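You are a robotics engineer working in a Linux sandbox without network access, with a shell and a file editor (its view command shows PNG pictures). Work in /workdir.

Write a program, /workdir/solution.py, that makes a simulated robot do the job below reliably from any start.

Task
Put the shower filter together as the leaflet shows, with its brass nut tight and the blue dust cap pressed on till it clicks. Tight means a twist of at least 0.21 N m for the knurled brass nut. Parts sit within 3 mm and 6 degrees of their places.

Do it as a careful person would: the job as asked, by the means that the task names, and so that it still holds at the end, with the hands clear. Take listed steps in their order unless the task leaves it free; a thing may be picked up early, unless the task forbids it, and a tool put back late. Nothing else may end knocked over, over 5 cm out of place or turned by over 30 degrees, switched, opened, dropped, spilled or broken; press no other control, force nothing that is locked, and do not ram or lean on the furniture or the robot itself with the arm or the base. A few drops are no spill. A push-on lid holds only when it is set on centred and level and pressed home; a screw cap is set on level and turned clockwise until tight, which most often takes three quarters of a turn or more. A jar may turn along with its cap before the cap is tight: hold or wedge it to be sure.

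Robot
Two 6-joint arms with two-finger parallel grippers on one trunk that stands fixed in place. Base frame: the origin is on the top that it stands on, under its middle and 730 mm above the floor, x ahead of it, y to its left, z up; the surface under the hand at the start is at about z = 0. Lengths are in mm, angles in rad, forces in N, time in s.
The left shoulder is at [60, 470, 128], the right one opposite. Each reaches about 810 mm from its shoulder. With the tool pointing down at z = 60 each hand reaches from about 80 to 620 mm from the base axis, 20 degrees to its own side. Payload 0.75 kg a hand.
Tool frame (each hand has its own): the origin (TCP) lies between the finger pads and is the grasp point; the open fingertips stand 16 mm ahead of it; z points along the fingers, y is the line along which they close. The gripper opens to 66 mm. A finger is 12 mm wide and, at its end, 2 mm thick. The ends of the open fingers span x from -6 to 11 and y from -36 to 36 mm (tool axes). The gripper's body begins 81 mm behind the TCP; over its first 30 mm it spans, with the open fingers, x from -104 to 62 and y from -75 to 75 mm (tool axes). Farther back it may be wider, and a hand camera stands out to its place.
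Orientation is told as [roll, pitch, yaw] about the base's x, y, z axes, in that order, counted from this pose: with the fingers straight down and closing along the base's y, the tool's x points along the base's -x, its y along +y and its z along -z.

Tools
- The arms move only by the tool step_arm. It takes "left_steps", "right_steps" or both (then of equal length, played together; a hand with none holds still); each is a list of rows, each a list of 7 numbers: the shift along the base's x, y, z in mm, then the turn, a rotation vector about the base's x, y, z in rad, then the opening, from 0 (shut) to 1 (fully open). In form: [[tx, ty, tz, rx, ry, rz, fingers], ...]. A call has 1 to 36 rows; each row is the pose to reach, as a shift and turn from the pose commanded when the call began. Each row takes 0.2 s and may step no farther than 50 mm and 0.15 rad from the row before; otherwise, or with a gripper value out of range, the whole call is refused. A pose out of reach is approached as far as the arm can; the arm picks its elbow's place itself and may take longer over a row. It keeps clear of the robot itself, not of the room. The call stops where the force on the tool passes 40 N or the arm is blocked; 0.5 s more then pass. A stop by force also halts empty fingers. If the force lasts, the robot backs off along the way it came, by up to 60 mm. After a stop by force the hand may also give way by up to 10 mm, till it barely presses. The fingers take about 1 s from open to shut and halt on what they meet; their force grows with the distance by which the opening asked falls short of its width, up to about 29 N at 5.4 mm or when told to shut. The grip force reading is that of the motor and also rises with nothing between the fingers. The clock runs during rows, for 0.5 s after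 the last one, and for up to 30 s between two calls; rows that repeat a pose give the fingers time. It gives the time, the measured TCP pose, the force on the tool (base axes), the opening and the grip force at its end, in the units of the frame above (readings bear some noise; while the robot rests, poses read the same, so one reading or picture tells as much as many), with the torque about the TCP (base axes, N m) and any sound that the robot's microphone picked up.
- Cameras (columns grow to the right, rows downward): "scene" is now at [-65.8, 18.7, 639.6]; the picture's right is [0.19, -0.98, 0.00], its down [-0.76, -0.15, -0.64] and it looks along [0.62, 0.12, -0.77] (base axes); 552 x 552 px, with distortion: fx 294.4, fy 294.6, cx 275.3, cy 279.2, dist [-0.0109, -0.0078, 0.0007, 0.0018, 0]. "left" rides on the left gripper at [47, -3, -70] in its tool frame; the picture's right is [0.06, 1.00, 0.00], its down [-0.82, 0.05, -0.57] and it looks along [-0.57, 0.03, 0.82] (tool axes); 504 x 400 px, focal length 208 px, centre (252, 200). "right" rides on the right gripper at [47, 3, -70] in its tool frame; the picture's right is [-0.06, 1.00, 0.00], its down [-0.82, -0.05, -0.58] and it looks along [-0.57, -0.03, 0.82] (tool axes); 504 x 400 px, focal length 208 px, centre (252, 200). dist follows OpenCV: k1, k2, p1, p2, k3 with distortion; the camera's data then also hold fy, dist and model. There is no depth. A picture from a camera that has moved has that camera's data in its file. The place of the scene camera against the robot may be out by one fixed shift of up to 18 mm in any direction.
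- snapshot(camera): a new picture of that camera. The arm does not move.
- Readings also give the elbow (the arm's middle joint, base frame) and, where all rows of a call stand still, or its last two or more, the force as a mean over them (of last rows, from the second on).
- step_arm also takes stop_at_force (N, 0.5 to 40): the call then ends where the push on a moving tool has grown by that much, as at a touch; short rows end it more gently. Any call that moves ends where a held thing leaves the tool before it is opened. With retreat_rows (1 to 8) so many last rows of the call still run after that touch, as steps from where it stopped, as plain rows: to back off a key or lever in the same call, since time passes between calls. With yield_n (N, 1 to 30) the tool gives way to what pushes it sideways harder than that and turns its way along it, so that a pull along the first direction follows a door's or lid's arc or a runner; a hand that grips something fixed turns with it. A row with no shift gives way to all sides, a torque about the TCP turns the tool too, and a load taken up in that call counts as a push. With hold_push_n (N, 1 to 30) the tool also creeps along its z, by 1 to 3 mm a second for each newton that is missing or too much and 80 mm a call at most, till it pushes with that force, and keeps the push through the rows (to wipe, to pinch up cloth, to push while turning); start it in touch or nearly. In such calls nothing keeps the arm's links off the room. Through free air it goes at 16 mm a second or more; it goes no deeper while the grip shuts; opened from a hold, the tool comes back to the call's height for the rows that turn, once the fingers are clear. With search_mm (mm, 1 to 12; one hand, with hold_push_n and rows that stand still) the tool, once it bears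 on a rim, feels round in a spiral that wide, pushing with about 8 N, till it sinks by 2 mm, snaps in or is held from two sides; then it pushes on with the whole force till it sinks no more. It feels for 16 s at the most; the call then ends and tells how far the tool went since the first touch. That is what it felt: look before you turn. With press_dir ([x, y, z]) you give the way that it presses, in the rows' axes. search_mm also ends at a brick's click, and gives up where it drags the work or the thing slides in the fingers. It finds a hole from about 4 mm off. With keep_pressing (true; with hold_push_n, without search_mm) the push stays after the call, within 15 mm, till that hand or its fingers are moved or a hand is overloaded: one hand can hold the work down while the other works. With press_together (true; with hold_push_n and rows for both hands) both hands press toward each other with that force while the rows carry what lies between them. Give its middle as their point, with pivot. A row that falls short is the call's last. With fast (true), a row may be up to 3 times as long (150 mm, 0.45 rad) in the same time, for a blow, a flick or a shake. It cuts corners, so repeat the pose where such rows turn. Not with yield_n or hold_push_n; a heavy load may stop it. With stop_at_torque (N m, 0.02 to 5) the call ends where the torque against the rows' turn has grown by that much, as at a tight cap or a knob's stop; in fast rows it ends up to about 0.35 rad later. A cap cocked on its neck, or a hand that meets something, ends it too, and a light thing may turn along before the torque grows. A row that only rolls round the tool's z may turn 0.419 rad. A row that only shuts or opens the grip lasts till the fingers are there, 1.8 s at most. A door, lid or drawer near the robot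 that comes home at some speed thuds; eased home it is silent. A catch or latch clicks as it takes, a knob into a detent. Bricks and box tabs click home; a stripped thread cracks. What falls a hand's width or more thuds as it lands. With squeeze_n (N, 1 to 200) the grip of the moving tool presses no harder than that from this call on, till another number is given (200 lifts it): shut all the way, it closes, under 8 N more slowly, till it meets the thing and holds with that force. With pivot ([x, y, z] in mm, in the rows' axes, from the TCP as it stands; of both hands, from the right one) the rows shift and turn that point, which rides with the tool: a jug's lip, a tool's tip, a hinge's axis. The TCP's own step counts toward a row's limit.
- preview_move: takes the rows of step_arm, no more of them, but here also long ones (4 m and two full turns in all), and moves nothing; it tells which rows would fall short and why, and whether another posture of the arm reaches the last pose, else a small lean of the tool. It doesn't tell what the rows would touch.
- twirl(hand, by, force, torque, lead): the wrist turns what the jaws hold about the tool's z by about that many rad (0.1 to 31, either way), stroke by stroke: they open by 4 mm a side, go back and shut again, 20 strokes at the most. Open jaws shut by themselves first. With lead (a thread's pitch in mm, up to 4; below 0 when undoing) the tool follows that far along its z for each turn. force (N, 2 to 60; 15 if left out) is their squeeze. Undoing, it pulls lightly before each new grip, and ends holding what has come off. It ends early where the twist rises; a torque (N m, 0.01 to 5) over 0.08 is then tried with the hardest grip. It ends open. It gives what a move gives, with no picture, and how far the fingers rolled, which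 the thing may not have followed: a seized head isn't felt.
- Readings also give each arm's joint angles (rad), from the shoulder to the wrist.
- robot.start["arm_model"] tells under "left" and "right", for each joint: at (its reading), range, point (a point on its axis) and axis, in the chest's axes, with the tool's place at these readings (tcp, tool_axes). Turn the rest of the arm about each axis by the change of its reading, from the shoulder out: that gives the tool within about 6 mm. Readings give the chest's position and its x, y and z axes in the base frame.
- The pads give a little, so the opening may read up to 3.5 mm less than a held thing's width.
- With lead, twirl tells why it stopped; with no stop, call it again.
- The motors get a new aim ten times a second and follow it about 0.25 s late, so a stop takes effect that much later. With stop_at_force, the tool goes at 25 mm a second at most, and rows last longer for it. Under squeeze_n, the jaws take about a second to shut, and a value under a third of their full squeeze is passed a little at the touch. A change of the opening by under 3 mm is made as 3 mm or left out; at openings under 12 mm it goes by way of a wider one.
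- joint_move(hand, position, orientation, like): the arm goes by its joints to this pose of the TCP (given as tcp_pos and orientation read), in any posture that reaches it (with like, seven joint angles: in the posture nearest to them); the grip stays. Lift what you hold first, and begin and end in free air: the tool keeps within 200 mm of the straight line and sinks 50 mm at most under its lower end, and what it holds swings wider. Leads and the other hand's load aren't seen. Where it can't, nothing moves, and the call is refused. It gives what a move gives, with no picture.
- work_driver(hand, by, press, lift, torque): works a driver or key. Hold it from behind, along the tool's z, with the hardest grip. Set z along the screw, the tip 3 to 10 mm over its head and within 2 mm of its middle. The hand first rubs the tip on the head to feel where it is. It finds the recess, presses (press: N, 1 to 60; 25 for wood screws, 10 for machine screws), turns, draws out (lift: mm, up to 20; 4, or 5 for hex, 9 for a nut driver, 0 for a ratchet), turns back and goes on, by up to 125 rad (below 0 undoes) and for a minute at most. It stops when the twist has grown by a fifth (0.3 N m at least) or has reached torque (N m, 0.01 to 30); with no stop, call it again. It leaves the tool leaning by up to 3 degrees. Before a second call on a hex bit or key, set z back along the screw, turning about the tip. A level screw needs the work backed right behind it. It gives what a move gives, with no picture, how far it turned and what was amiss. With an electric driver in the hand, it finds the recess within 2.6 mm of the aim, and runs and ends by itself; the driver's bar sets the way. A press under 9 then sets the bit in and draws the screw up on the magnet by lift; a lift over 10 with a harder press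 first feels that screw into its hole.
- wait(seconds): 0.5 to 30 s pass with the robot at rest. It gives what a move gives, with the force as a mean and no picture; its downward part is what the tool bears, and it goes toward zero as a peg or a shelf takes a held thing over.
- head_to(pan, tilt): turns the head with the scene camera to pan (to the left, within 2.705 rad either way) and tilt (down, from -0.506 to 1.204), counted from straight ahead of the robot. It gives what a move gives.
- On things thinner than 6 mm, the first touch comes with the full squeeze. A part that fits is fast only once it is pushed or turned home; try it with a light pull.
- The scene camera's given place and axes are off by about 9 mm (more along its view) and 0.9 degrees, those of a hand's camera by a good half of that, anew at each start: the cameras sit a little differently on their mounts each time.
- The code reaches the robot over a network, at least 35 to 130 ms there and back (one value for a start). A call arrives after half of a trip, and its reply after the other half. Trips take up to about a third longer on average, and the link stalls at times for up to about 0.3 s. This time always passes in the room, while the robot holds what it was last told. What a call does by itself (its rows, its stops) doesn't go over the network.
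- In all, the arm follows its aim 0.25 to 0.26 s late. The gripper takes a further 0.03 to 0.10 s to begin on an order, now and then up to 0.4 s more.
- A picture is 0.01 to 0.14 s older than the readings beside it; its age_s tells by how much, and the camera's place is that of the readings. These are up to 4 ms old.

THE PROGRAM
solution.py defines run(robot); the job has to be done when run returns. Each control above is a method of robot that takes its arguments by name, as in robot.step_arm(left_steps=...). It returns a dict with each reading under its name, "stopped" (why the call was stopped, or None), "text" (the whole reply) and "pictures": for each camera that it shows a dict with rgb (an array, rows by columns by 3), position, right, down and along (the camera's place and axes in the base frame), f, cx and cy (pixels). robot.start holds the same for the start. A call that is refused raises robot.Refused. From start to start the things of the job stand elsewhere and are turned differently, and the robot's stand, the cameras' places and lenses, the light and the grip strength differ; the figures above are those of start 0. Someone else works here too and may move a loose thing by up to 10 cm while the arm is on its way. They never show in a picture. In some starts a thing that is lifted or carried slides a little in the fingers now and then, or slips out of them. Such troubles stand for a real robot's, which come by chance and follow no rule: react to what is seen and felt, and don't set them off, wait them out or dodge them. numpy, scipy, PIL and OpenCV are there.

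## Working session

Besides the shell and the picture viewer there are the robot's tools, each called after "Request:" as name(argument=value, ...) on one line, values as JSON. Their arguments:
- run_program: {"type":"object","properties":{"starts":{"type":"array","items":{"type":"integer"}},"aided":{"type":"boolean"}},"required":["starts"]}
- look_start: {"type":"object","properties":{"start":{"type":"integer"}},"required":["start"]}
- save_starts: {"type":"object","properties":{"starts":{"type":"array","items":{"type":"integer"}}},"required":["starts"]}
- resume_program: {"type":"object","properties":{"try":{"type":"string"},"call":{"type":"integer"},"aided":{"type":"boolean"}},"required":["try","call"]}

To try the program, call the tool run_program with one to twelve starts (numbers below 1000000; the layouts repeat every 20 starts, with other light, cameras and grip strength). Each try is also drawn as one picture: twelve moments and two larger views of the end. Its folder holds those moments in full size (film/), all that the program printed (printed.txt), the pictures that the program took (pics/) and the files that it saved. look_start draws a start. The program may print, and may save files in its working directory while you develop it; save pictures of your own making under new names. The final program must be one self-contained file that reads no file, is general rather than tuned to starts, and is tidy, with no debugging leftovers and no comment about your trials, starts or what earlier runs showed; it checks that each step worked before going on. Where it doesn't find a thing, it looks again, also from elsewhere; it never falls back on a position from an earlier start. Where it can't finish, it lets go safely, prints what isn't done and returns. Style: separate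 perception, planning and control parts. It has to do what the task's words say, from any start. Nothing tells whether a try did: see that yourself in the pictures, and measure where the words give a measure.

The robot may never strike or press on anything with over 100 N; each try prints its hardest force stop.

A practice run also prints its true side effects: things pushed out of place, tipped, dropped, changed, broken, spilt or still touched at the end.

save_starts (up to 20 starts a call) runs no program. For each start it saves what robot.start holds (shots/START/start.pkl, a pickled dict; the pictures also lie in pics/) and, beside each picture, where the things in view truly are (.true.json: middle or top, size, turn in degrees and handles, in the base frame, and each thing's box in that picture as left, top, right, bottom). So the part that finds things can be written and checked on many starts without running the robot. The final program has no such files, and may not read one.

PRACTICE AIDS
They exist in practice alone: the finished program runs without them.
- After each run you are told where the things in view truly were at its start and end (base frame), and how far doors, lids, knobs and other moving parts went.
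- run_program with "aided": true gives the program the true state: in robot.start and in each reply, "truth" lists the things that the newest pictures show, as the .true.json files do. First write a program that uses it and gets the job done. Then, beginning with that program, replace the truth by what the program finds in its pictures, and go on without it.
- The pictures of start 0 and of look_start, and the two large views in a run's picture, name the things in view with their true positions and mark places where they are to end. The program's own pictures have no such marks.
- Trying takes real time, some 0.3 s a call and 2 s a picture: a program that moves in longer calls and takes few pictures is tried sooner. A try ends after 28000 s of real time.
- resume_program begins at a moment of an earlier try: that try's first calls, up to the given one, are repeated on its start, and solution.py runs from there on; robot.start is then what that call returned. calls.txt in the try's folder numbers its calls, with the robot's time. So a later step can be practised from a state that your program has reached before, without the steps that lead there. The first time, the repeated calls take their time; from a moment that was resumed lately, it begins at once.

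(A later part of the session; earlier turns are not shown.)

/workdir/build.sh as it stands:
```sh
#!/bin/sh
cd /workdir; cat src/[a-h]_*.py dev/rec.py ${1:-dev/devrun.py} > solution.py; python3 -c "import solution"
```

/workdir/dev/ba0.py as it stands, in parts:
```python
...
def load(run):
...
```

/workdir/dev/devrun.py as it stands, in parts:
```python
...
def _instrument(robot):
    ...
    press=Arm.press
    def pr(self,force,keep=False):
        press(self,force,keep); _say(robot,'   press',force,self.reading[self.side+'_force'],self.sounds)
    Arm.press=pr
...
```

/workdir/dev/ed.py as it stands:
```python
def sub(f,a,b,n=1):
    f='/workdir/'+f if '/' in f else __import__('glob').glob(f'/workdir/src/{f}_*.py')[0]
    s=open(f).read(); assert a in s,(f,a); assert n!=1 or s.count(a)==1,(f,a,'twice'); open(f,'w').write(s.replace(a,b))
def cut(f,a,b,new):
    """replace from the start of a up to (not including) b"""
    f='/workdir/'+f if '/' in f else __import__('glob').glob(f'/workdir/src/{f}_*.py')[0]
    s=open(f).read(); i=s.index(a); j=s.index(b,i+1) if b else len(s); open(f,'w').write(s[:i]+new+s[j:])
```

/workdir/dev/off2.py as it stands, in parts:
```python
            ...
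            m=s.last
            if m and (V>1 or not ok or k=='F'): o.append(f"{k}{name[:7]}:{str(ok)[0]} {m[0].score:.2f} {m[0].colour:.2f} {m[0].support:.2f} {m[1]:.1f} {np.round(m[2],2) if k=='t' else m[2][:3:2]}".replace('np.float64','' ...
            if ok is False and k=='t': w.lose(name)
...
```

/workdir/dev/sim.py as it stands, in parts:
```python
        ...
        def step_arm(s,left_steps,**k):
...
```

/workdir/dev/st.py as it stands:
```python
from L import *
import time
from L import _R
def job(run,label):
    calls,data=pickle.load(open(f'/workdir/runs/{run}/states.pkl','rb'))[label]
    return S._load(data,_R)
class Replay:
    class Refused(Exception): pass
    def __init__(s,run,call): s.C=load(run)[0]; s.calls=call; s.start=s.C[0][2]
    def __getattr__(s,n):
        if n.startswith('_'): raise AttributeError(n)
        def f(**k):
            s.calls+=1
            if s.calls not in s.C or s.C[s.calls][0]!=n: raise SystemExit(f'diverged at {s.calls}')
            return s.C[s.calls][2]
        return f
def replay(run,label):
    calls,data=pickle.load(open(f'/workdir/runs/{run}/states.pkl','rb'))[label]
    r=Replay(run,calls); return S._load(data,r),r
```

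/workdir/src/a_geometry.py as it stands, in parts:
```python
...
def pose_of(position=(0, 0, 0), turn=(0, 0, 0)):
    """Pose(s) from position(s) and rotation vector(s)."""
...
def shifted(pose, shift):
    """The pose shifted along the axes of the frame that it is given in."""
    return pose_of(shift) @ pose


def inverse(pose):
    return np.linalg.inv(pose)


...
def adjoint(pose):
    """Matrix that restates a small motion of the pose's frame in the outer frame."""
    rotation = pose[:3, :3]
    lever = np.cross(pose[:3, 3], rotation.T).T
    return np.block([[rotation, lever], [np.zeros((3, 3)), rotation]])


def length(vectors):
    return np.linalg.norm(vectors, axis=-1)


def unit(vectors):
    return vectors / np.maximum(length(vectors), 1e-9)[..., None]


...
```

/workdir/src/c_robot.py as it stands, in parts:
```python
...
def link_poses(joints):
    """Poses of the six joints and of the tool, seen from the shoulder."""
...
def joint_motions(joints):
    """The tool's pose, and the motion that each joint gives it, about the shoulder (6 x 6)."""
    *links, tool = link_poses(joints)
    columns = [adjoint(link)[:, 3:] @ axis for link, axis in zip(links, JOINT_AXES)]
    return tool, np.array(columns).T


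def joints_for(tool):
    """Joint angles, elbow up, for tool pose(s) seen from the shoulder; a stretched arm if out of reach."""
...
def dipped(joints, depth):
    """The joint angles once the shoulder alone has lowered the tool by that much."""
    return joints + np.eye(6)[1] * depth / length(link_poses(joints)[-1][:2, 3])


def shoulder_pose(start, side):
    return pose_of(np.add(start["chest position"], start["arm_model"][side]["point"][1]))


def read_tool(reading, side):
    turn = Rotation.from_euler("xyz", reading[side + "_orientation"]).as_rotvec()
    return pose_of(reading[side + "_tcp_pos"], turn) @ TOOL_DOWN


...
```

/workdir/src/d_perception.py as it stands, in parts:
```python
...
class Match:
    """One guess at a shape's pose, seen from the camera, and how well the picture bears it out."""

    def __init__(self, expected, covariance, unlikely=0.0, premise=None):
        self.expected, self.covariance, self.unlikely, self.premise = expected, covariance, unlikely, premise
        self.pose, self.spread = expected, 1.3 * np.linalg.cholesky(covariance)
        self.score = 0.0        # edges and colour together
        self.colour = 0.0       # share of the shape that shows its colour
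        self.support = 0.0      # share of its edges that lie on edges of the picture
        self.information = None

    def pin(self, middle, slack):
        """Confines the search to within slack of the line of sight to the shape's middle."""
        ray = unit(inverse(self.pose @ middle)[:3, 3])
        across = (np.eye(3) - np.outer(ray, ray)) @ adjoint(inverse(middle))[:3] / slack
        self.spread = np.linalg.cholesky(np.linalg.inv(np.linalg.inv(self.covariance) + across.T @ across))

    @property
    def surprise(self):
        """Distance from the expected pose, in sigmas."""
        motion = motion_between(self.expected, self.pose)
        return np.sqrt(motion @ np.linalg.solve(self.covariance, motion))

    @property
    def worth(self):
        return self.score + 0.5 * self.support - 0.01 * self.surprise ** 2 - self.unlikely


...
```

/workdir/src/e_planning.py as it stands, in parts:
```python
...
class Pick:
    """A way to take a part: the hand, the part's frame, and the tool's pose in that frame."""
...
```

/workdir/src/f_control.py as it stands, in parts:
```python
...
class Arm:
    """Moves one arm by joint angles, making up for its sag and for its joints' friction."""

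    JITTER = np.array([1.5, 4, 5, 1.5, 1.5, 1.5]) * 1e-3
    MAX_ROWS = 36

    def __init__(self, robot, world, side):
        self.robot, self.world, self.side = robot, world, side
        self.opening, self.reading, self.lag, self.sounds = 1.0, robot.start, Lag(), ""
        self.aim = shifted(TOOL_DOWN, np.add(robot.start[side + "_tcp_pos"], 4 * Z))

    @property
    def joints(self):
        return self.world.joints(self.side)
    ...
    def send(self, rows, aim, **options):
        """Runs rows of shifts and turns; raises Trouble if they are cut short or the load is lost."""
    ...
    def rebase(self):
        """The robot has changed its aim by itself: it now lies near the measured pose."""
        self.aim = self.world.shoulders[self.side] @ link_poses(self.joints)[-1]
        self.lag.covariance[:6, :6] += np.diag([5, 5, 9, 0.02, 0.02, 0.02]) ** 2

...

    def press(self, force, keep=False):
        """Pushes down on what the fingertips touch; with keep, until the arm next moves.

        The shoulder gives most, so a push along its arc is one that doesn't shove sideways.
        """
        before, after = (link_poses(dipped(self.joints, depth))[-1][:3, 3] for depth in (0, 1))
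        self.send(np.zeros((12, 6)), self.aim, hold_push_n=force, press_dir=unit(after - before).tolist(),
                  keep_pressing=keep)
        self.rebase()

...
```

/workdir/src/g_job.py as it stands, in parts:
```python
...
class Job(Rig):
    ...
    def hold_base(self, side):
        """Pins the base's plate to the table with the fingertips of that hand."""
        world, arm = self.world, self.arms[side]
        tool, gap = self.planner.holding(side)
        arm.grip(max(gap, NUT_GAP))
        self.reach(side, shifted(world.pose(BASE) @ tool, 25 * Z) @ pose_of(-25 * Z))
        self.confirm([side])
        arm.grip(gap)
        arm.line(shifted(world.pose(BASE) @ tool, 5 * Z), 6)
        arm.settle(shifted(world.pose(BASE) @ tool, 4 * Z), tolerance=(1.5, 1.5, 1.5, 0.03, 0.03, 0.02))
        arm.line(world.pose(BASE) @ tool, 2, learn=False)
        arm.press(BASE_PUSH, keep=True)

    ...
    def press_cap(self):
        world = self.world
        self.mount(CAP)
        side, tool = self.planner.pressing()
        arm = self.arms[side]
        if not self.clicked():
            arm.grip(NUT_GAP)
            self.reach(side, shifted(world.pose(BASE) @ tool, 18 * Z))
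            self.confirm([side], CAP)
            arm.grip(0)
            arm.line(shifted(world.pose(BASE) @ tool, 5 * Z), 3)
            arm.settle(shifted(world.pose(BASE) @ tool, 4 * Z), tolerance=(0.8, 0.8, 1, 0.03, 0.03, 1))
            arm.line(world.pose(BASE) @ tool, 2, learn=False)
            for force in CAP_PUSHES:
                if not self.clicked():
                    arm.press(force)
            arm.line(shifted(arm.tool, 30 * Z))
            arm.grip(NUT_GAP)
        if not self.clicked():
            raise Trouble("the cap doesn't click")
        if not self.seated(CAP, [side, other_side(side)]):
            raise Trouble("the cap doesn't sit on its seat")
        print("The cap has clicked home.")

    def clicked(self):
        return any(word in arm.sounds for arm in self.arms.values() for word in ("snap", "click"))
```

Request:
resume_program(try="037_start2022", call=876, aided=true)

```text
start 2022: the program ran to its end; ended at 1849 s after 24 calls; force stops 1, the hardest at 40 N; side effects: none; picture: runs/040_start2022/film.png
truly, at the start (base frame, mm): filter base middle [376.0, 46.0, 83.0], turned 99.0 degrees; sieve disc middle [384.0, 391.0, 13.0], turned -148.0 degrees; white felt cartridge middle [269.0, 247.0, 20.0], turned -36.0 degrees; black carbon cartridge middle [257.0, 342.0, 20.0], turned -155.0 degrees; orange mineral cartridge middle [407.0, 234.0, 20.0], turned 37.0 degrees; clear filter sleeve middle [391.0, -401.0, 27.0], turned -174.0 degrees; chrome filter top middle [249.0, -191.0, 18.0], turned 9.0 degrees; knurled brass nut middle [363.0, -107.0, 6.0], turned 163.0 degrees; blue dust cap middle [194.0, -271.0, 8.0], turned -7.0 degrees; housing board middle [334.0, -250.0, 4.0], turned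 -87.0 degrees; cartridge board middle [332.0, 323.0, 4.0], turned -87.0 degrees; shower filter leaflet middle [616.0, 24.0, 133.0], turned -91.0 degrees
truly, at the end (base frame, mm): filter base middle [381.0, 50.0, 83.0], turned 101.0 degrees; sieve disc middle [382.0, 47.0, 44.0], turned 165.0 degrees; white felt cartridge middle [382.0, 47.0, 61.0], turned -37.0 degrees; black carbon cartridge middle [382.0, 47.0, 85.0], turned -169.0 degrees; orange mineral cartridge middle [381.0, 47.0, 109.0], turned 26.0 degrees; clear filter sleeve middle [381.0, 47.0, 81.0], turned -171.0 degrees; chrome filter top middle [382.0, 46.0, 132.0], turned 123.0 degrees; knurled brass nut middle [382.0, 47.0, 148.0], turned 23.0 degrees; blue dust cap middle [382.0, 47.0, 166.0], turned -88.0 degrees; shower filter leaflet middle [616.0, 24.0, 133.0], turned -91.0 degrees; cartridge board middle [332.0, 323.0, 4.0], turned -87.0 degrees; housing board middle [334.0, -250.0, 4.0], turned -87.0 degrees
20 [381.9, 51.5, 191.1] [5.0, -7.1, 20.0]  
22 [381.9, 51.7, 191.1] [5.8, -6.2, 22.5]  
24 [382.0, 51.4, 191.2] [5.6, -5.9, 23.2]  
26 [382.0, 51.3, 191.4] [5.1, -5.0, 24.7]  
28 [381.7, 52.0, 191.0] [4.4, -6.7, 25.3]  
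30 [381.7, 51.9, 191.0] [3.1, -3.1, 24.9]  
32 [381.6, 51.2, 190.9] [3.9, -4.8, 28.4]  
34 [381.8, 50.5, 190.8] [3.1, -5.0, 28.9]  
36 [381.0, 51.5, 190.2] [3.6, -4.3, 29.5]  
38 [381.2, 51.0, 190.3] [4.3, -4.5, 32.0]  
40 [381.2, 51.3, 190.2] [3.0, -4.7, 33.7]  
42 [381.2, 51.4, 190.2] [3.2, -6.4, 34.0]  
44 [381.5, 50.9, 190.3] [3.3, -5.3, 36.4]  
46 [381.6, 51.0, 190.3] [4.1, -5.0, 38.4]  
48 [381.9, 51.3, 191.7] [-2.7, 4.4, -1.8]  stopped in row 2 (le
```

```bash
cd /workdir && cat > solution.py <<'E'
import numpy as np
def run(robot):
    d=np.array([0.07,-0.09,-0.99])
    for depth in range(16,60,4):
        r=robot.step_arm(left_steps=[[*(k*d),0,0,0,0] for k in range(4,depth+1,4)]+[[*(depth*d),0,0,0,0]]*3)
        print(depth,r['left_tcp_pos'],r['left_force'],r.get('heard',''),(r['stopped'] or '')[:20])
        if r['stopped'] or r.get('heard'): break
        r=robot.step_arm(left_steps=[[*(-k*d),0,0,0,0] for k in range(4,depth+1,4)])
        print('     ',r['left_tcp_pos'],r['left_force'])
E
```

```text
(no output)
```

Request:
resume_program(try="037_start2022", call=876, aided=true)

```text
start 2022: the program ran to its end; ended at 1850 s after 13 calls; force stops 0; side effects: sf cap is still touched; sf top does not stay where it was left; sf nut does not stay where it was left; sf cap does not stay where it was left; sf mineral does not stay where it was left; picture: runs/041_start2022/film.png
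truly, at the start (base frame, mm): filter base middle [376.0, 46.0, 83.0], turned 99.0 degrees; sieve disc middle [384.0, 391.0, 13.0], turned -148.0 degrees; white felt cartridge middle [269.0, 247.0, 20.0], turned -36.0 degrees; black carbon cartridge middle [257.0, 342.0, 20.0], turned -155.0 degrees; orange mineral cartridge middle [407.0, 234.0, 20.0], turned 37.0 degrees; clear filter sleeve middle [391.0, -401.0, 27.0], turned -174.0 degrees; chrome filter top middle [249.0, -191.0, 18.0], turned 9.0 degrees; knurled brass nut middle [363.0, -107.0, 6.0], turned 163.0 degrees; blue dust cap middle [194.0, -271.0, 8.0], turned -7.0 degrees; housing board middle [334.0, -250.0, 4.0], turned -87.0 degrees; cartridge board middle [332.0, 323.0, 4.0], turned -87.0 degrees; shower filter leaflet middle [616.0, 24.0, 133.0], turned -91.0 degrees
truly, at the end (base frame, mm): filter base middle [382.0, 48.0, 84.0], turned 101.0 degrees; sieve disc middle [382.0, 45.0, 45.0], turned 165.0 degrees; white felt cartridge middle [382.0, 45.0, 62.0], turned -37.0 degrees; black carbon cartridge middle [382.0, 45.0, 86.0], turned -169.0 degrees; orange mineral cartridge middle [382.0, 44.0, 110.0], turned 26.0 degrees; clear filter sleeve middle [382.0, 45.0, 82.0], turned -171.0 degrees; chrome filter top middle [383.0, 43.0, 134.0], turned 123.0 degrees; knurled brass nut middle [383.0, 43.0, 149.0], turned 23.0 degrees; blue dust cap middle [383.0, 43.0, 166.0], turned -92.0 degrees; shower filter leaflet middle [616.0, 24.0, 133.0], turned -91.0 degrees; housing board middle [334.0, -250.0, 4.0], turned -87.0 degrees; cartridge board middle [332.0, 323.0, 4.0], turned -87.0 degrees
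16 [381.9, 50.9, 191.4] [5.3, -8.0, 18.5]  
      [380.7, 53.4, 195.1] [-11.1, 14.5, -7.5]
20 [382.1, 51.5, 191.2] [5.1, -7.4, 21.6]  
      [380.5, 53.4, 195.5] [-12.1, 15.4, -7.0]
24 [382.3, 49.7, 191.6] [4.1, -6.7, 22.7]  
      [380.4, 53.5, 194.3] [-11.3, 14.5, -6.4]
28 [382.1, 49.9, 191.4] [3.5, -5.6, 26.4]  
      [380.0, 53.9, 194.7] [-10.5, 14.4, -7.8]
32 [381.8, 48.3, 191.9] [4.0, -6.1, 28.2]  
      [380.2, 53.6, 196.4] [-12.1, 14.9, -7.8]
36 [382.0, 48.6, 191.4] [2.3, -4.4, 29.5]  
      [380.5, 53.2, 195.4] [-12.1, 14.6, -7.5]
40 [382.6, 47.3, 191.2] [1.7, -4.7, 31.6] snap
```

```bash
cd /workdir; cat dev/stiff2.py | head -40
```

```text
from L import *
np.set_printoptions(precision=3)
for r in sys.argv[1:]:
  C,Sg=load(r);st=C[0][2]
  for s in SIDES:
    sh=shoulder_pose(st,s);aim=shifted(TOOL_DOWN,np.add(st[s+'_tcp_pos'],4*Z));E=[];T=[];Q=[];F=[]
    for k in sorted(C)[1:]:
        n,kw,rep=C[k]
        if n!='step_arm' or s+'_steps' not in kw: continue
        if rep['stopped'] or 'hold_push_n' in kw: break
        row=np.array(kw[s+'_steps'][-1]);aim=pose_of(aim[:3,3]+row[:3],turn_of(pose_of(turn=row[3:6])@aim))
        q=joints_for(inverse(sh)@read_tool(rep,s));qa=joints_for(inverse(sh)@aim)
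        tool,M=joint_motions(q);J=adjoint(pose_of(-tool[:3,3]))@M
        f=np.r_[np.array(rep.get(s+'_mean force',rep[s+'_force']))/1e3,rep[s+'_torque']]
        E.append(qa-q);T.append(-J.T@f);Q.append(q)
    E,T,Q=map(np.array,(E,T,Q));ok=(abs(np.diff(Q,axis=0)).max(1)<.15)
    dE,dT=np.diff(E,axis=0)[ok],np.diff(T,axis=0)[ok]
    K=(dE*dT).sum(0)/(dE*dE).sum(0)
    print(r,s,len(dE),'K',K.round(1),'corr',np.array([np.corrcoef(dE[:,i],dT[:,i])[0,1] for i in range(6)]).round(2),'resid mrad',((E-T/K).std(0)*1e3).round(1),((E-T/K).mean(0)*1e3).round(1))
```

```bash
cd /workdir && dev/py stiff2.py 035_start2017 035_start2021 035_start2022 037_start1065 037_start2028 | cut -c1-150
```

```text
Traceback (most recent call last):
  File "/workdir/dev/stiff2.py", line 1, in <module>
    from L import *
  File "/workdir/dev/L.py", line 51, in <module>
    TN={BASE:'filter base',SIEVE:'sieve disc',WHITE:'white felt cartridge',BLACK:'black carbon cartridge',ORANGE:'orange mineral cartridge',SLEEVE:'clear filter sleeve',TOP:'chrome filter top',NUT:'knurled brass nut',CAP:'blue dust cap'}
        ^^^^
NameError: name 'BASE' is not defined
```

```bash
cd /workdir && ./build.sh && dev/py stiff2.py 035_start2017 035_start2021 035_start2022 037_start1065 037_start2028 | cut -c1-150
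```

```text
035_start2017 left 246 K [ 35.   19.7   6.    6.6 232.1   2.4] corr [0.08 0.05 0.01 0.1  0.48 0.16] resid mrad [  8.9  86.1 434.3  17.2  11.8  13.4] [
035_start2017 right 10 K [-94.6  87.7 278.    3.6 -41.    4. ] corr [-0.25  0.15  0.83  0.23 -0.4   0.74] resid mrad [ 6.3  8.9  8.3 53.  19.7 13.3] [
035_start2021 left 186 K [ 52.1   4.3 -64.4   6.4 176.8   7.7] corr [ 0.16  0.01 -0.09  0.12  0.42  0.51] resid mrad [  6.2 351.8  35.5  20.    8.6   
035_start2021 right 53 K [-309.4   -7.3   -9.4   33.5  109.1    0.1] corr [-0.39 -0.02 -0.01  0.4   0.3   0.01] resid mrad [  3.7 168.1 218.7   7.8  1
035_start2022 left 130 K [ 35.2  20.8 -11.6   6.6 243.2   1.7] corr [ 0.14  0.03 -0.01  0.14  0.51  0.2 ] resid mrad [  8.7  78.4 218.8  16.3   7.9  1
035_start2022 right 50 K [ 25.9  -0.4  36.9  13.7 200.6   5.3] corr [ 0.04 -0.    0.04  0.16  0.39  0.37] resid mrad [  22.1 3411.    56.4   15.7   10
037_start1065 left 268 K [ 23.   -0.4 210.7  12.9 104.5   3.2] corr [ 0.08 -0.    0.26  0.18  0.36  0.23] resid mrad [   9.7 1523.9    7.3    8.6    8
037_start1065 right 56 K [ 38.5  58.3 229.7   3.2  72.5   5.3] corr [0.09 0.27 0.46 0.06 0.35 0.46] resid mrad [11.2 13.9 11.5 59.8 13.2 13.6] [  2.4 
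037_start2028 left 224 K [ 42.9  42.8  69.9   2.7 107.    1.7] corr [0.17 0.17 0.12 0.04 0.29 0.15] resid mrad [ 8.8 26.7 28.8 43.2 12.6 19.3] [ -1.  
037_start2028 right 101 K [ 22.8  28.8  71.7   5.6 100.1   0.9] corr [0.08 0.11 0.1  0.1  0.39 0.09] resid mrad [12.3 21.3 19.8 22.7  9.2 32.1] [  1.3
```

```bash
cd /workdir && cat src/[a-c]_*.py > solution.py && cat >> solution.py <<'E'
def run(robot):
    np.set_printoptions(precision=1,suppress=True,linewidth=200)
    out=np.array([0.61,-0.79,0]); sh=pose_of([60,470,128])
    def q(r): return joints_for(inverse(sh)@read_tool(r,'left'))
    r0=robot.step_arm(left_steps=[[0,0,0,0,0,0,0]]*2); P=read_tool(r0,'left')
    def show(tag,r,cmd):
        tool,M=joint_motions(q(r)); J=adjoint(pose_of(-tool[:3,3]))@M
        tau=-J.T@np.r_[np.array(r['left_mean force'])/1e3,r['left_torque']]
        e=(joints_for(inverse(sh)@shifted(P,cmd))-q(r))*1e3
        print(tag,np.array(r['left_tcp_pos'])-P[:3,3],r['left_force'],'tau',tau[[1,2,4]],'e',e[[1,2,4]],r.get('heard',''),(r['stopped'] or '')[:20])
    for lean in (0,-0.5):
        d=lean*out-Z
        r=robot.step_arm(left_steps=[[*(k*d),0,0,0,0] for k in range(3,31,3)]+[[*(30*d),0,0,0,0]]*3); show(lean,r,30*d)
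        r=robot.step_arm(left_steps=[[*(-k*d),0,0,0,0] for k in range(3,31,3)])
    d=-0.28*out-Z
    for i in range(20):
        r=robot.step_arm(left_steps=[[*(3*d),0,0,0,0]]*3)
        if i>5: show(3*i+3,r,(3*i+3)*d)
        if r['stopped'] or r.get('heard'): break
    robot.step_arm(left_steps=[[0,0,5*k,0,0,0,0] for k in range(1,14)])
E
```

```text
(no output)
```

Request:
resume_program(try="037_start2022", call=876, aided=true)

```text
start 2022: the program ran to its end; ended at 1854 s after 21 calls; force stops 1, the hardest at 40 N; side effects: none; picture: runs/042_start2022/film.png
truly, at the start (base frame, mm): filter base middle [376.0, 46.0, 83.0], turned 99.0 degrees; sieve disc middle [384.0, 391.0, 13.0], turned -148.0 degrees; white felt cartridge middle [269.0, 247.0, 20.0], turned -36.0 degrees; black carbon cartridge middle [257.0, 342.0, 20.0], turned -155.0 degrees; orange mineral cartridge middle [407.0, 234.0, 20.0], turned 37.0 degrees; clear filter sleeve middle [391.0, -401.0, 27.0], turned -174.0 degrees; chrome filter top middle [249.0, -191.0, 18.0], turned 9.0 degrees; knurled brass nut middle [363.0, -107.0, 6.0], turned 163.0 degrees; blue dust cap middle [194.0, -271.0, 8.0], turned -7.0 degrees; housing board middle [334.0, -250.0, 4.0], turned -87.0 degrees; cartridge board middle [332.0, 323.0, 4.0], turned -87.0 degrees; shower filter leaflet middle [616.0, 24.0, 133.0], turned -91.0 degrees
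truly, at the end (base frame, mm): filter base middle [380.0, 51.0, 83.0], turned 102.0 degrees; sieve disc middle [381.0, 47.0, 44.0], turned 166.0 degrees; white felt cartridge middle [381.0, 48.0, 61.0], turned -37.0 degrees; black carbon cartridge middle [381.0, 48.0, 85.0], turned -169.0 degrees; orange mineral cartridge middle [380.0, 48.0, 109.0], turned 27.0 degrees; clear filter sleeve middle [380.0, 48.0, 81.0], turned -171.0 degrees; chrome filter top middle [381.0, 47.0, 132.0], turned 123.0 degrees; knurled brass nut middle [381.0, 48.0, 148.0], turned 24.0 degrees; blue dust cap middle [381.0, 48.0, 166.0], turned -94.0 degrees; shower filter leaflet middle [616.0, 24.0, 133.0], turned -91.0 degrees; housing board middle [334.0, -250.0, 4.0], turned -87.0 degrees; cartridge board middle [332.0, 323.0, 4.0], turned -87.0 degrees
0 [-0.2  0.3 -0.3] [4.6, -5.2, 25.8] tau [12.8  9.6  1.9] e [45.8 17.3 -7.1]  
-0.5 [-5.4  8.7 -1.5] [11.3, -14.8, 24.4] tau [11.3 11.7  4.5] e [39.4 23.5 10. ]  
21 [-2.6  3.7 -1.3] [7.5, -10.3, 19.6] tau [9.5 8.9 3. ] e [27.1 17.1 -2.1]  
24 [-2.8  3.8 -1.7] [7.7, -11.3, 21.5] tau [9.9 9.3 3.2] e [28.6 22.6 -4.3]  
27 [-2.9  3.6 -1.8] [9.1, -11.9, 23.0] tau [10.8 10.2  3.6] e [32.4 25.2 -1.6]  
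30 [-3.1  3.8 -1.9] [10.1, -13.9, 24.5] tau [11.3 11.   4. ] e [38.7 23.4  3.9]  
33 [-3.2  3.9 -1.9] [9.9, -14.2, 25.7] tau [12.4 11.9  4.3] e [43.6 24.4  7. ]  
36 [-3.4  4.  -1.9] [11.0, -14.7, 27.6] tau [13.4 12.9  4.6] e [47.3 27.7  7.1]  
39 [-3.4  4.  -2.1] [10.7, -13.9, 30.3] tau [14.9 13.7  4.6] e [48.6 34.4  4.1]  
42 [-3.6  4.2 -2.1] [12.9, -15.1, 32.8] tau [15.8 15.   5.2] e [55.9 31.2 11. ]  
45 [-3.6  4.8 -0.6] [-1.6, 2.7, 1.3] tau [17.  16.   5.8] e [63.2 33.3 11.6]  stopped in row 3 (le
```

```bash
cd /workdir && ./build.sh && cat > dev/o9.py <<'E'
from st import *
import glob
for d in sorted(glob.glob('/workdir/runs/03[57]_*/log.pkl')):
    run=d.split('/')[3]; C,Sg=load(run); out=[]
    for k in sorted(C):
        n,kw,rep=C[k]
        if 'hold_push_n' not in kw: continue
        s='left' if 'left_steps' in kw else 'right'
        if 'hold_push_n' not in C[k-1][1]: p0=np.array(C[k-1][2][s+'_tcp_pos']); rad=(p0-shoulder_pose(C[0][2],s)[:3,3])*[1,1,0]; out.append(f'\n  {s} r={length(rad):.0f} dir {np.dot(kw["press_dir"],unit(rad)):.2f} lean {read_tool(rep,s)[:3,2]@unit(rad):.2f}:'); rad=unit(rad)
        out.append(f"{kw['hold_push_n']}: {(np.array(rep[s+'_tcp_pos'])-p0)@rad:.1f}mm F {np.dot(rep[s+'_force'],rad):.0f},{rep[s+'_force'][2]:.0f} {rep.get('heard','')};")
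    print(run,*out)
E
dev/py o9.py; cat > solution.py <<'E'
import numpy as np
def run(robot):
    for f in (12,17,22,26,30):
        r=robot.step_arm(left_steps=[[0]*7]*12,hold_push_n=f,press_dir=[0,0,-1])
        print(f,r['left_tcp_pos'],r['left_force'],r.get('heard',''),(r['stopped'] or '')[:20])
        if r['stopped'] or r.get('heard'): break
    if not r.get('heard'):
        r=robot.step_arm(left_steps=[[0,0,-8*k,0,0,0,0] for k in range(1,11)])
        print('shove',r['left_tcp_pos'],r['left_force'],r.get('heard',''),(r['stopped'] or '')[:200])
    robot.step_arm(left_steps=[[0,0,5*k,0,0,0,0] for k in range(1,8)])
E
```

```text
035_start2017 
  right r=580 dir -0.17 lean 0.54: 18: 5.7mm F 2,20 ; 
  left r=530 dir 0.12 lean 0.22: 12: 0.7mm F 5,18 ; 17: 1.7mm F 6,24 snap;
035_start2021 
  right r=558 dir -0.16 lean 0.26: 18: 1.6mm F 3,21 ; 
  left r=529 dir 0.11 lean 0.16: 12: 1.2mm F 10,21 ; 17: 2.6mm F 7,24 ; 22: 3.9mm F 3,30 snap;
035_start2022 
  right r=586 dir -0.17 lean 0.54: 18: 5.3mm F 4,20 ; 
  left r=530 dir 0.12 lean 0.16: 12: 0.5mm F 11,19 ; 17: 1.6mm F 7,26 ; 22: 2.3mm F -1,27 ; 26: 3.6mm F 8,37 ; 30: 5.2mm F -6,-3 snap;
037_start1065 
  right r=616 dir -0.15 lean 0.67: 18: 6.6mm F 6,20 ; 
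  left r=429 dir 0.14 lean -0.03: 12: 0.9mm F 5,18 ; 17: 1.8mm F 1,24 snap;
037_start2017 
  right r=582 dir -0.17 lean 0.54: 18: 5.1mm F 5,21 ; 
  left r=531 dir 0.12 lean 0.23: 12: 0.8mm F 9,20 ; 17: 1.9mm F 5,24 snap;
037_start2022 
  right r=586 dir -0.17 lean 0.54: 18: 5.2mm F 4,21 ; 
  left r=527 dir 0.12 lean 0.16: 12: 0.6mm F 10,20 ; 17: 1.8mm F 4,24 ; 22: 2.7mm F 1,27 ; 26: 3.9mm F 5,34 ; 30: 5.0mm F -1,-0 ; 
  left r=528 dir 0.12 lean 0.16: 12: 1.0mm F 10,19 ; 17: 2.8mm F 6,25 ; 22: 3.7mm F 7,31 ; 26: 4.4mm F 3,34 ; 30: 5.0mm F -8,-1 snap;
037_start2028 
  right r=454 dir -0.20 lean 0.75: 18: 7.5mm F 1,25 ; 
  left r=496 dir 0.12 lean 0.04: 12: 0.2mm F 10,18 ; 17: 0.8mm F 5,24 ; 22: 0.8mm F -1,26 snap;
```

Request:
resume_program(try="037_start2022", call=876, aided=true)

```text
start 2022: the program ran to its end; ended at 1838 s after 7 calls; force stops 1, the hardest at 43 N; side effects: none; picture: runs/043_start2022/film.png
truly, at the start (base frame, mm): filter base middle [376.0, 46.0, 83.0], turned 99.0 degrees; sieve disc middle [384.0, 391.0, 13.0], turned -148.0 degrees; white felt cartridge middle [269.0, 247.0, 20.0], turned -36.0 degrees; black carbon cartridge middle [257.0, 342.0, 20.0], turned -155.0 degrees; orange mineral cartridge middle [407.0, 234.0, 20.0], turned 37.0 degrees; clear filter sleeve middle [391.0, -401.0, 27.0], turned -174.0 degrees; chrome filter top middle [249.0, -191.0, 18.0], turned 9.0 degrees; knurled brass nut middle [363.0, -107.0, 6.0], turned 163.0 degrees; blue dust cap middle [194.0, -271.0, 8.0], turned -7.0 degrees; housing board middle [334.0, -250.0, 4.0], turned -87.0 degrees; cartridge board middle [332.0, 323.0, 4.0], turned -87.0 degrees; shower filter leaflet middle [616.0, 24.0, 133.0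], turned -91.0 degrees
truly, at the end (base frame, mm): filter base middle [381.0, 50.0, 83.0], turned 102.0 degrees; sieve disc middle [382.0, 47.0, 44.0], turned 165.0 degrees; white felt cartridge middle [382.0, 47.0, 61.0], turned -37.0 degrees; black carbon cartridge middle [381.0, 48.0, 85.0], turned -169.0 degrees; orange mineral cartridge middle [381.0, 48.0, 109.0], turned 26.0 degrees; clear filter sleeve middle [381.0, 47.0, 81.0], turned -171.0 degrees; chrome filter top middle [382.0, 47.0, 132.0], turned 123.0 degrees; knurled brass nut middle [382.0, 47.0, 148.0], turned 23.0 degrees; blue dust cap middle [382.0, 47.0, 165.0], turned -91.0 degrees; shower filter leaflet middle [616.0, 24.0, 133.0], turned -91.0 degrees; housing board middle [334.0, -250.0, 4.0], turned -87.0 degrees; cartridge board middle [332.0, 323.0, 4.0], turned -87.0 degrees
12 [381.5, 52.3, 191.0] [8.4, -9.5, 18.2]  
17 [381.2, 52.5, 190.8] [6.1, -6.6, 24.7]  
22 [380.8, 52.7, 190.0] [1.6, -2.0, 31.4]  
26 [381.0, 51.8, 190.0] [2.6, -3.6, 34.5]  
30 [381.0, 51.8, 190.0] [1.7, -1.7, 37.9]  
shove [380.6, 52.3, 190.3] [-8.6, 11.4, -7.6] snap stopped in row 2 (left hand): the force on the tool passed its limit at 43 N (the readings are from after the stop); the commanded pose is now the measured one
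```

```bash
cd /workdir && ./build.sh && cat > dev/o10.py <<'E'
from st import *
for run in ('035_start2021','037_start2028'):
    C,Sg=load(run); ks=[k for k in C if 'hold_push_n' in C[k][1]]
    for k in range(ks[-1]-1,min(ks[-1]+5,max(C)+1)):
        n,kw,rep=C[k]
        if n!='step_arm': continue
        s='left' if 'left_steps' in kw else 'right'
        print(k,s[0],len(kw[s+'_steps']),np.round(kw[s+'_steps'][0][:3],1),np.round(kw[s+'_steps'][-1][:3],1),kw.get('hold_push_n',''),rep[s+'_tcp_pos'],rep[s+'_force'])
print([l for l in C[ks[-1]][2]['text'].split('\n') if ':' not in l[:22] or len(l)>100])
E
dev/py o10.py
```

```text
481 l 12 [0. 0. 0.] [0. 0. 0.] 17 [342.1, 18.9, 187.6] [3.8, -6.4, 24.5]
482 l 12 [0. 0. 0.] [0. 0. 0.] 22 [343.1, 18.0, 187.0] [1.2, -2.8, 30.0]
483 l 7 [ 3.2  0.6 11.4] [ 2.   2.7 46.3]  [344.0, 19.4, 195.6] [3.5, -6.2, 3.3]
484 l 2 [0. 0. 0.] [0. 0. 0.]  [344.3, 19.6, 195.9] [-5.0, 7.8, -5.0]
485 l 2 [0. 0. 0.] [0. 0. 0.]  [344.8, 19.7, 196.1] [-0.2, -1.0, 0.4]
486 l 12 [1.5 2.8 5.2] [-56.9  86.2 -28.7]  [287.4, 108.8, 172.4] [2.2, -1.6, 1.2]
731 l 12 [0. 0. 0.] [0. 0. 0.] 17 [175.2, -13.1, 190.0] [1.6, -4.8, 24.0]
732 l 12 [0. 0. 0.] [0. 0. 0.] 22 [175.0, -13.1, 189.4] [-0.1, 1.3, 25.5]
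733 l 7 [ 1.1 -2.2 -1.1] [ 0.8 -0.6 35.2]  [175.8, -16.5, 193.8] [-0.5, 3.8, -2.6]
734 l 2 [0. 0. 0.] [0. 0. 0.]  [175.8, -16.5, 194.0] [-1.3, 3.4, -2.5]
735 l 2 [0. 0. 0.] [0. 0. 0.]  [175.8, -16.5, 194.1] [0.0, -1.7, 1.1]
736 l 12 [-1.8  1.5  6.6] [-24.6 107.9 -19. ]  [150.6, 92.8, 181.2] [0.6, -2.1, 0.9]
["left joints allow a turn about the tool's z of: [2.967, -2.967]"]
```

```bash
cd /workdir && cat > dev/o10.py <<'E'
from st import *
import glob
for d in sorted(glob.glob('/workdir/runs/03[57]_*/log.pkl')):
    run=d.split('/')[3]
    C,Sg=load(run); ks=[k for k in C if 'hold_push_n' in C[k][1]]
    for k0 in (ks[0],ks[-1]):
        s='left' if 'left_steps' in C[k0][1] else 'right'; p0=np.array(C[k0][2][s+'_tcp_pos']); r=length((p0-shoulder_pose(C[0][2],s)[:3,3])[:2])
        nxt=[k for k in sorted(C) if k>k0 and s+'_steps' in C[k][1]][:(3 if k0==ks[0] else 1)]
        print(run,C[k0][1]['hold_push_n'],round(r),*[(np.round(C[k][1][s+'_steps'][-1][2]),(np.array(C[k][2][s+'_tcp_pos'])-p0).round(), round(C[k][2][s+'_force'][2])) for k in nxt])
E
dev/py o10.py | sed 's/np.float64//g; s/array//g'
```

```text
035_start2017 18 585 ((51.0), ([-6., -8.,  4.]), -2) ((199.0), ([-104., -499.,  216.]), -2) ((0.0), ([-104., -499.,  216.]), -3)
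035_start2017 17 532 ((42.0), ([ 0., -0., 10.]), -2)
035_start2021 18 560 ((46.0), ([-1., -4.,  4.]), -3) ((192.0), ([ -80., -482.,  213.]), -1) ((0.0), ([ -80., -482.,  213.]), 1)
035_start2021 22 533 ((46.0), ([1., 1., 9.]), 3)
035_start2022 18 592 ((47.0), ([  0., -12.,   4.]), -1) ((189.0), ([  -1., -507.,  202.]), 4) ((10.0), ([ -50., -538.,  215.]), -2)
035_start2022 30 535 ((0.0), ([ 0., -0.,  0.]), -2)
037_start1065 18 623 ((51.0), ([-4., -9.,  2.]), -1) ((192.0), ([ -46., -574.,  208.]), 1) ((0.0), ([ -46., -574.,  208.]), -2)
037_start1065 17 431 ((39.0), ([ 0., -0., 17.]), 5)
037_start2017 18 587 ((45.0), ([  4., -10.,   0.]), 0) ((205.0), ([-101., -505.,  218.]), 0) ((0.0), ([-101., -505.,  218.]), 1)
037_start2017 17 533 ((44.0), ([-1.,  0., 13.]), 4)
037_start2022 18 591 ((49.0), ([-5., -2.,  5.]), -1) ((183.0), ([   0., -513.,  198.]), 4) ((16.0), ([ -48., -538.,  217.]), -3)
037_start2022 30 533 ((0.0), ([ 1., -1.,  0.]), 5)
037_start2028 18 461 ((43.0), ([ -5., -11.,   8.]), -2) ((181.0), ([ 110., -401.,  186.]), -5) ((14.0), ([  90., -458.,  208.]), -2)
037_start2028 22 497 ((35.0), ([ 1., -3.,  4.]), -3)
```

```bash
cd /workdir && cat > dev/e38.py <<'E'
from ed import *
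cut('f','''    def press(self, force, keep=False):''','''    @property
    def twist''','''    def press(self, force, way, keep=False):
        """Pushes that way on what the fingertips touch; with keep, until the arm next moves.

        The robot's aim then lies beyond the tool by as much as the arm gives under the load.
        """
        self.send(np.zeros((12, 6)), self.aim, hold_push_n=force, press_dir=way.tolist(), keep_pressing=keep)
        self.rebase()
        give = length(link_poses(self.joints)[-1][:2, 3]) ** 2 / self.STIFFNESS
        self.aim = shifted(self.aim, way * give * self.reading[self.side + "_force"][2])

    def shove(self):
        """Adds a short, brisk push down to a held one; the arm's stop on force may end it."""
        rows = np.outer([-8, -16, -24], np.r_[Z, 0, 0, 0])
        self.send(rows, shifted(self.aim, rows[-1, :3]))

    @property
    def arc(self):
        """The way that the tool goes when the shoulder alone lowers it."""
        before, after = (link_poses(dipped(self.joints, depth))[-1][:3, 3] for depth in (0, 1))
        return unit(after - before)

''')
sub('f','''    MAX_ROWS = 36
''','''    STIFFNESS = 280e3       # N mm per rad, about the shoulder
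    MAX_ROWS = 36
''')
sub('g','arm.press(BASE_PUSH, keep=True)','arm.press(BASE_PUSH, arm.arc, keep=True)')
sub('g','''                    arm.press(force)
''','''                    arm.press(force, -Z)
            if not self.clicked():
                arm.shove()
''')
sub('dev/devrun.py','''    def pr(self,force,keep=False):
        press(self,force,keep);''','''    def pr(self,force,way,keep=False):
        press(self,force,way,keep);''')
E
dev/py e38.py && ./build.sh && python3 -c "
import pickle
print({k:v[0] for k,v in pickle.load(open('runs/037_start2022/states.pkl','rb')).items() if 'cap' in k or 'tighten' in k})"
```

```text
{'tighten__574': 574, 'press_cap__806': 806, 'mount_cap_806': 806, 'thread_cap_right_816': 816, 'press_cap__818': 818, 'mount_cap_818': 818, 'thread_cap_right_847': 847, 'press_cap__883': 883, 'mount_cap_883': 883, 'press_cap__904': 904, 'mount_cap_904': 904}
```

```bash
cd /workdir && cp -r src dev/src_044
```

```text
(no output)
```

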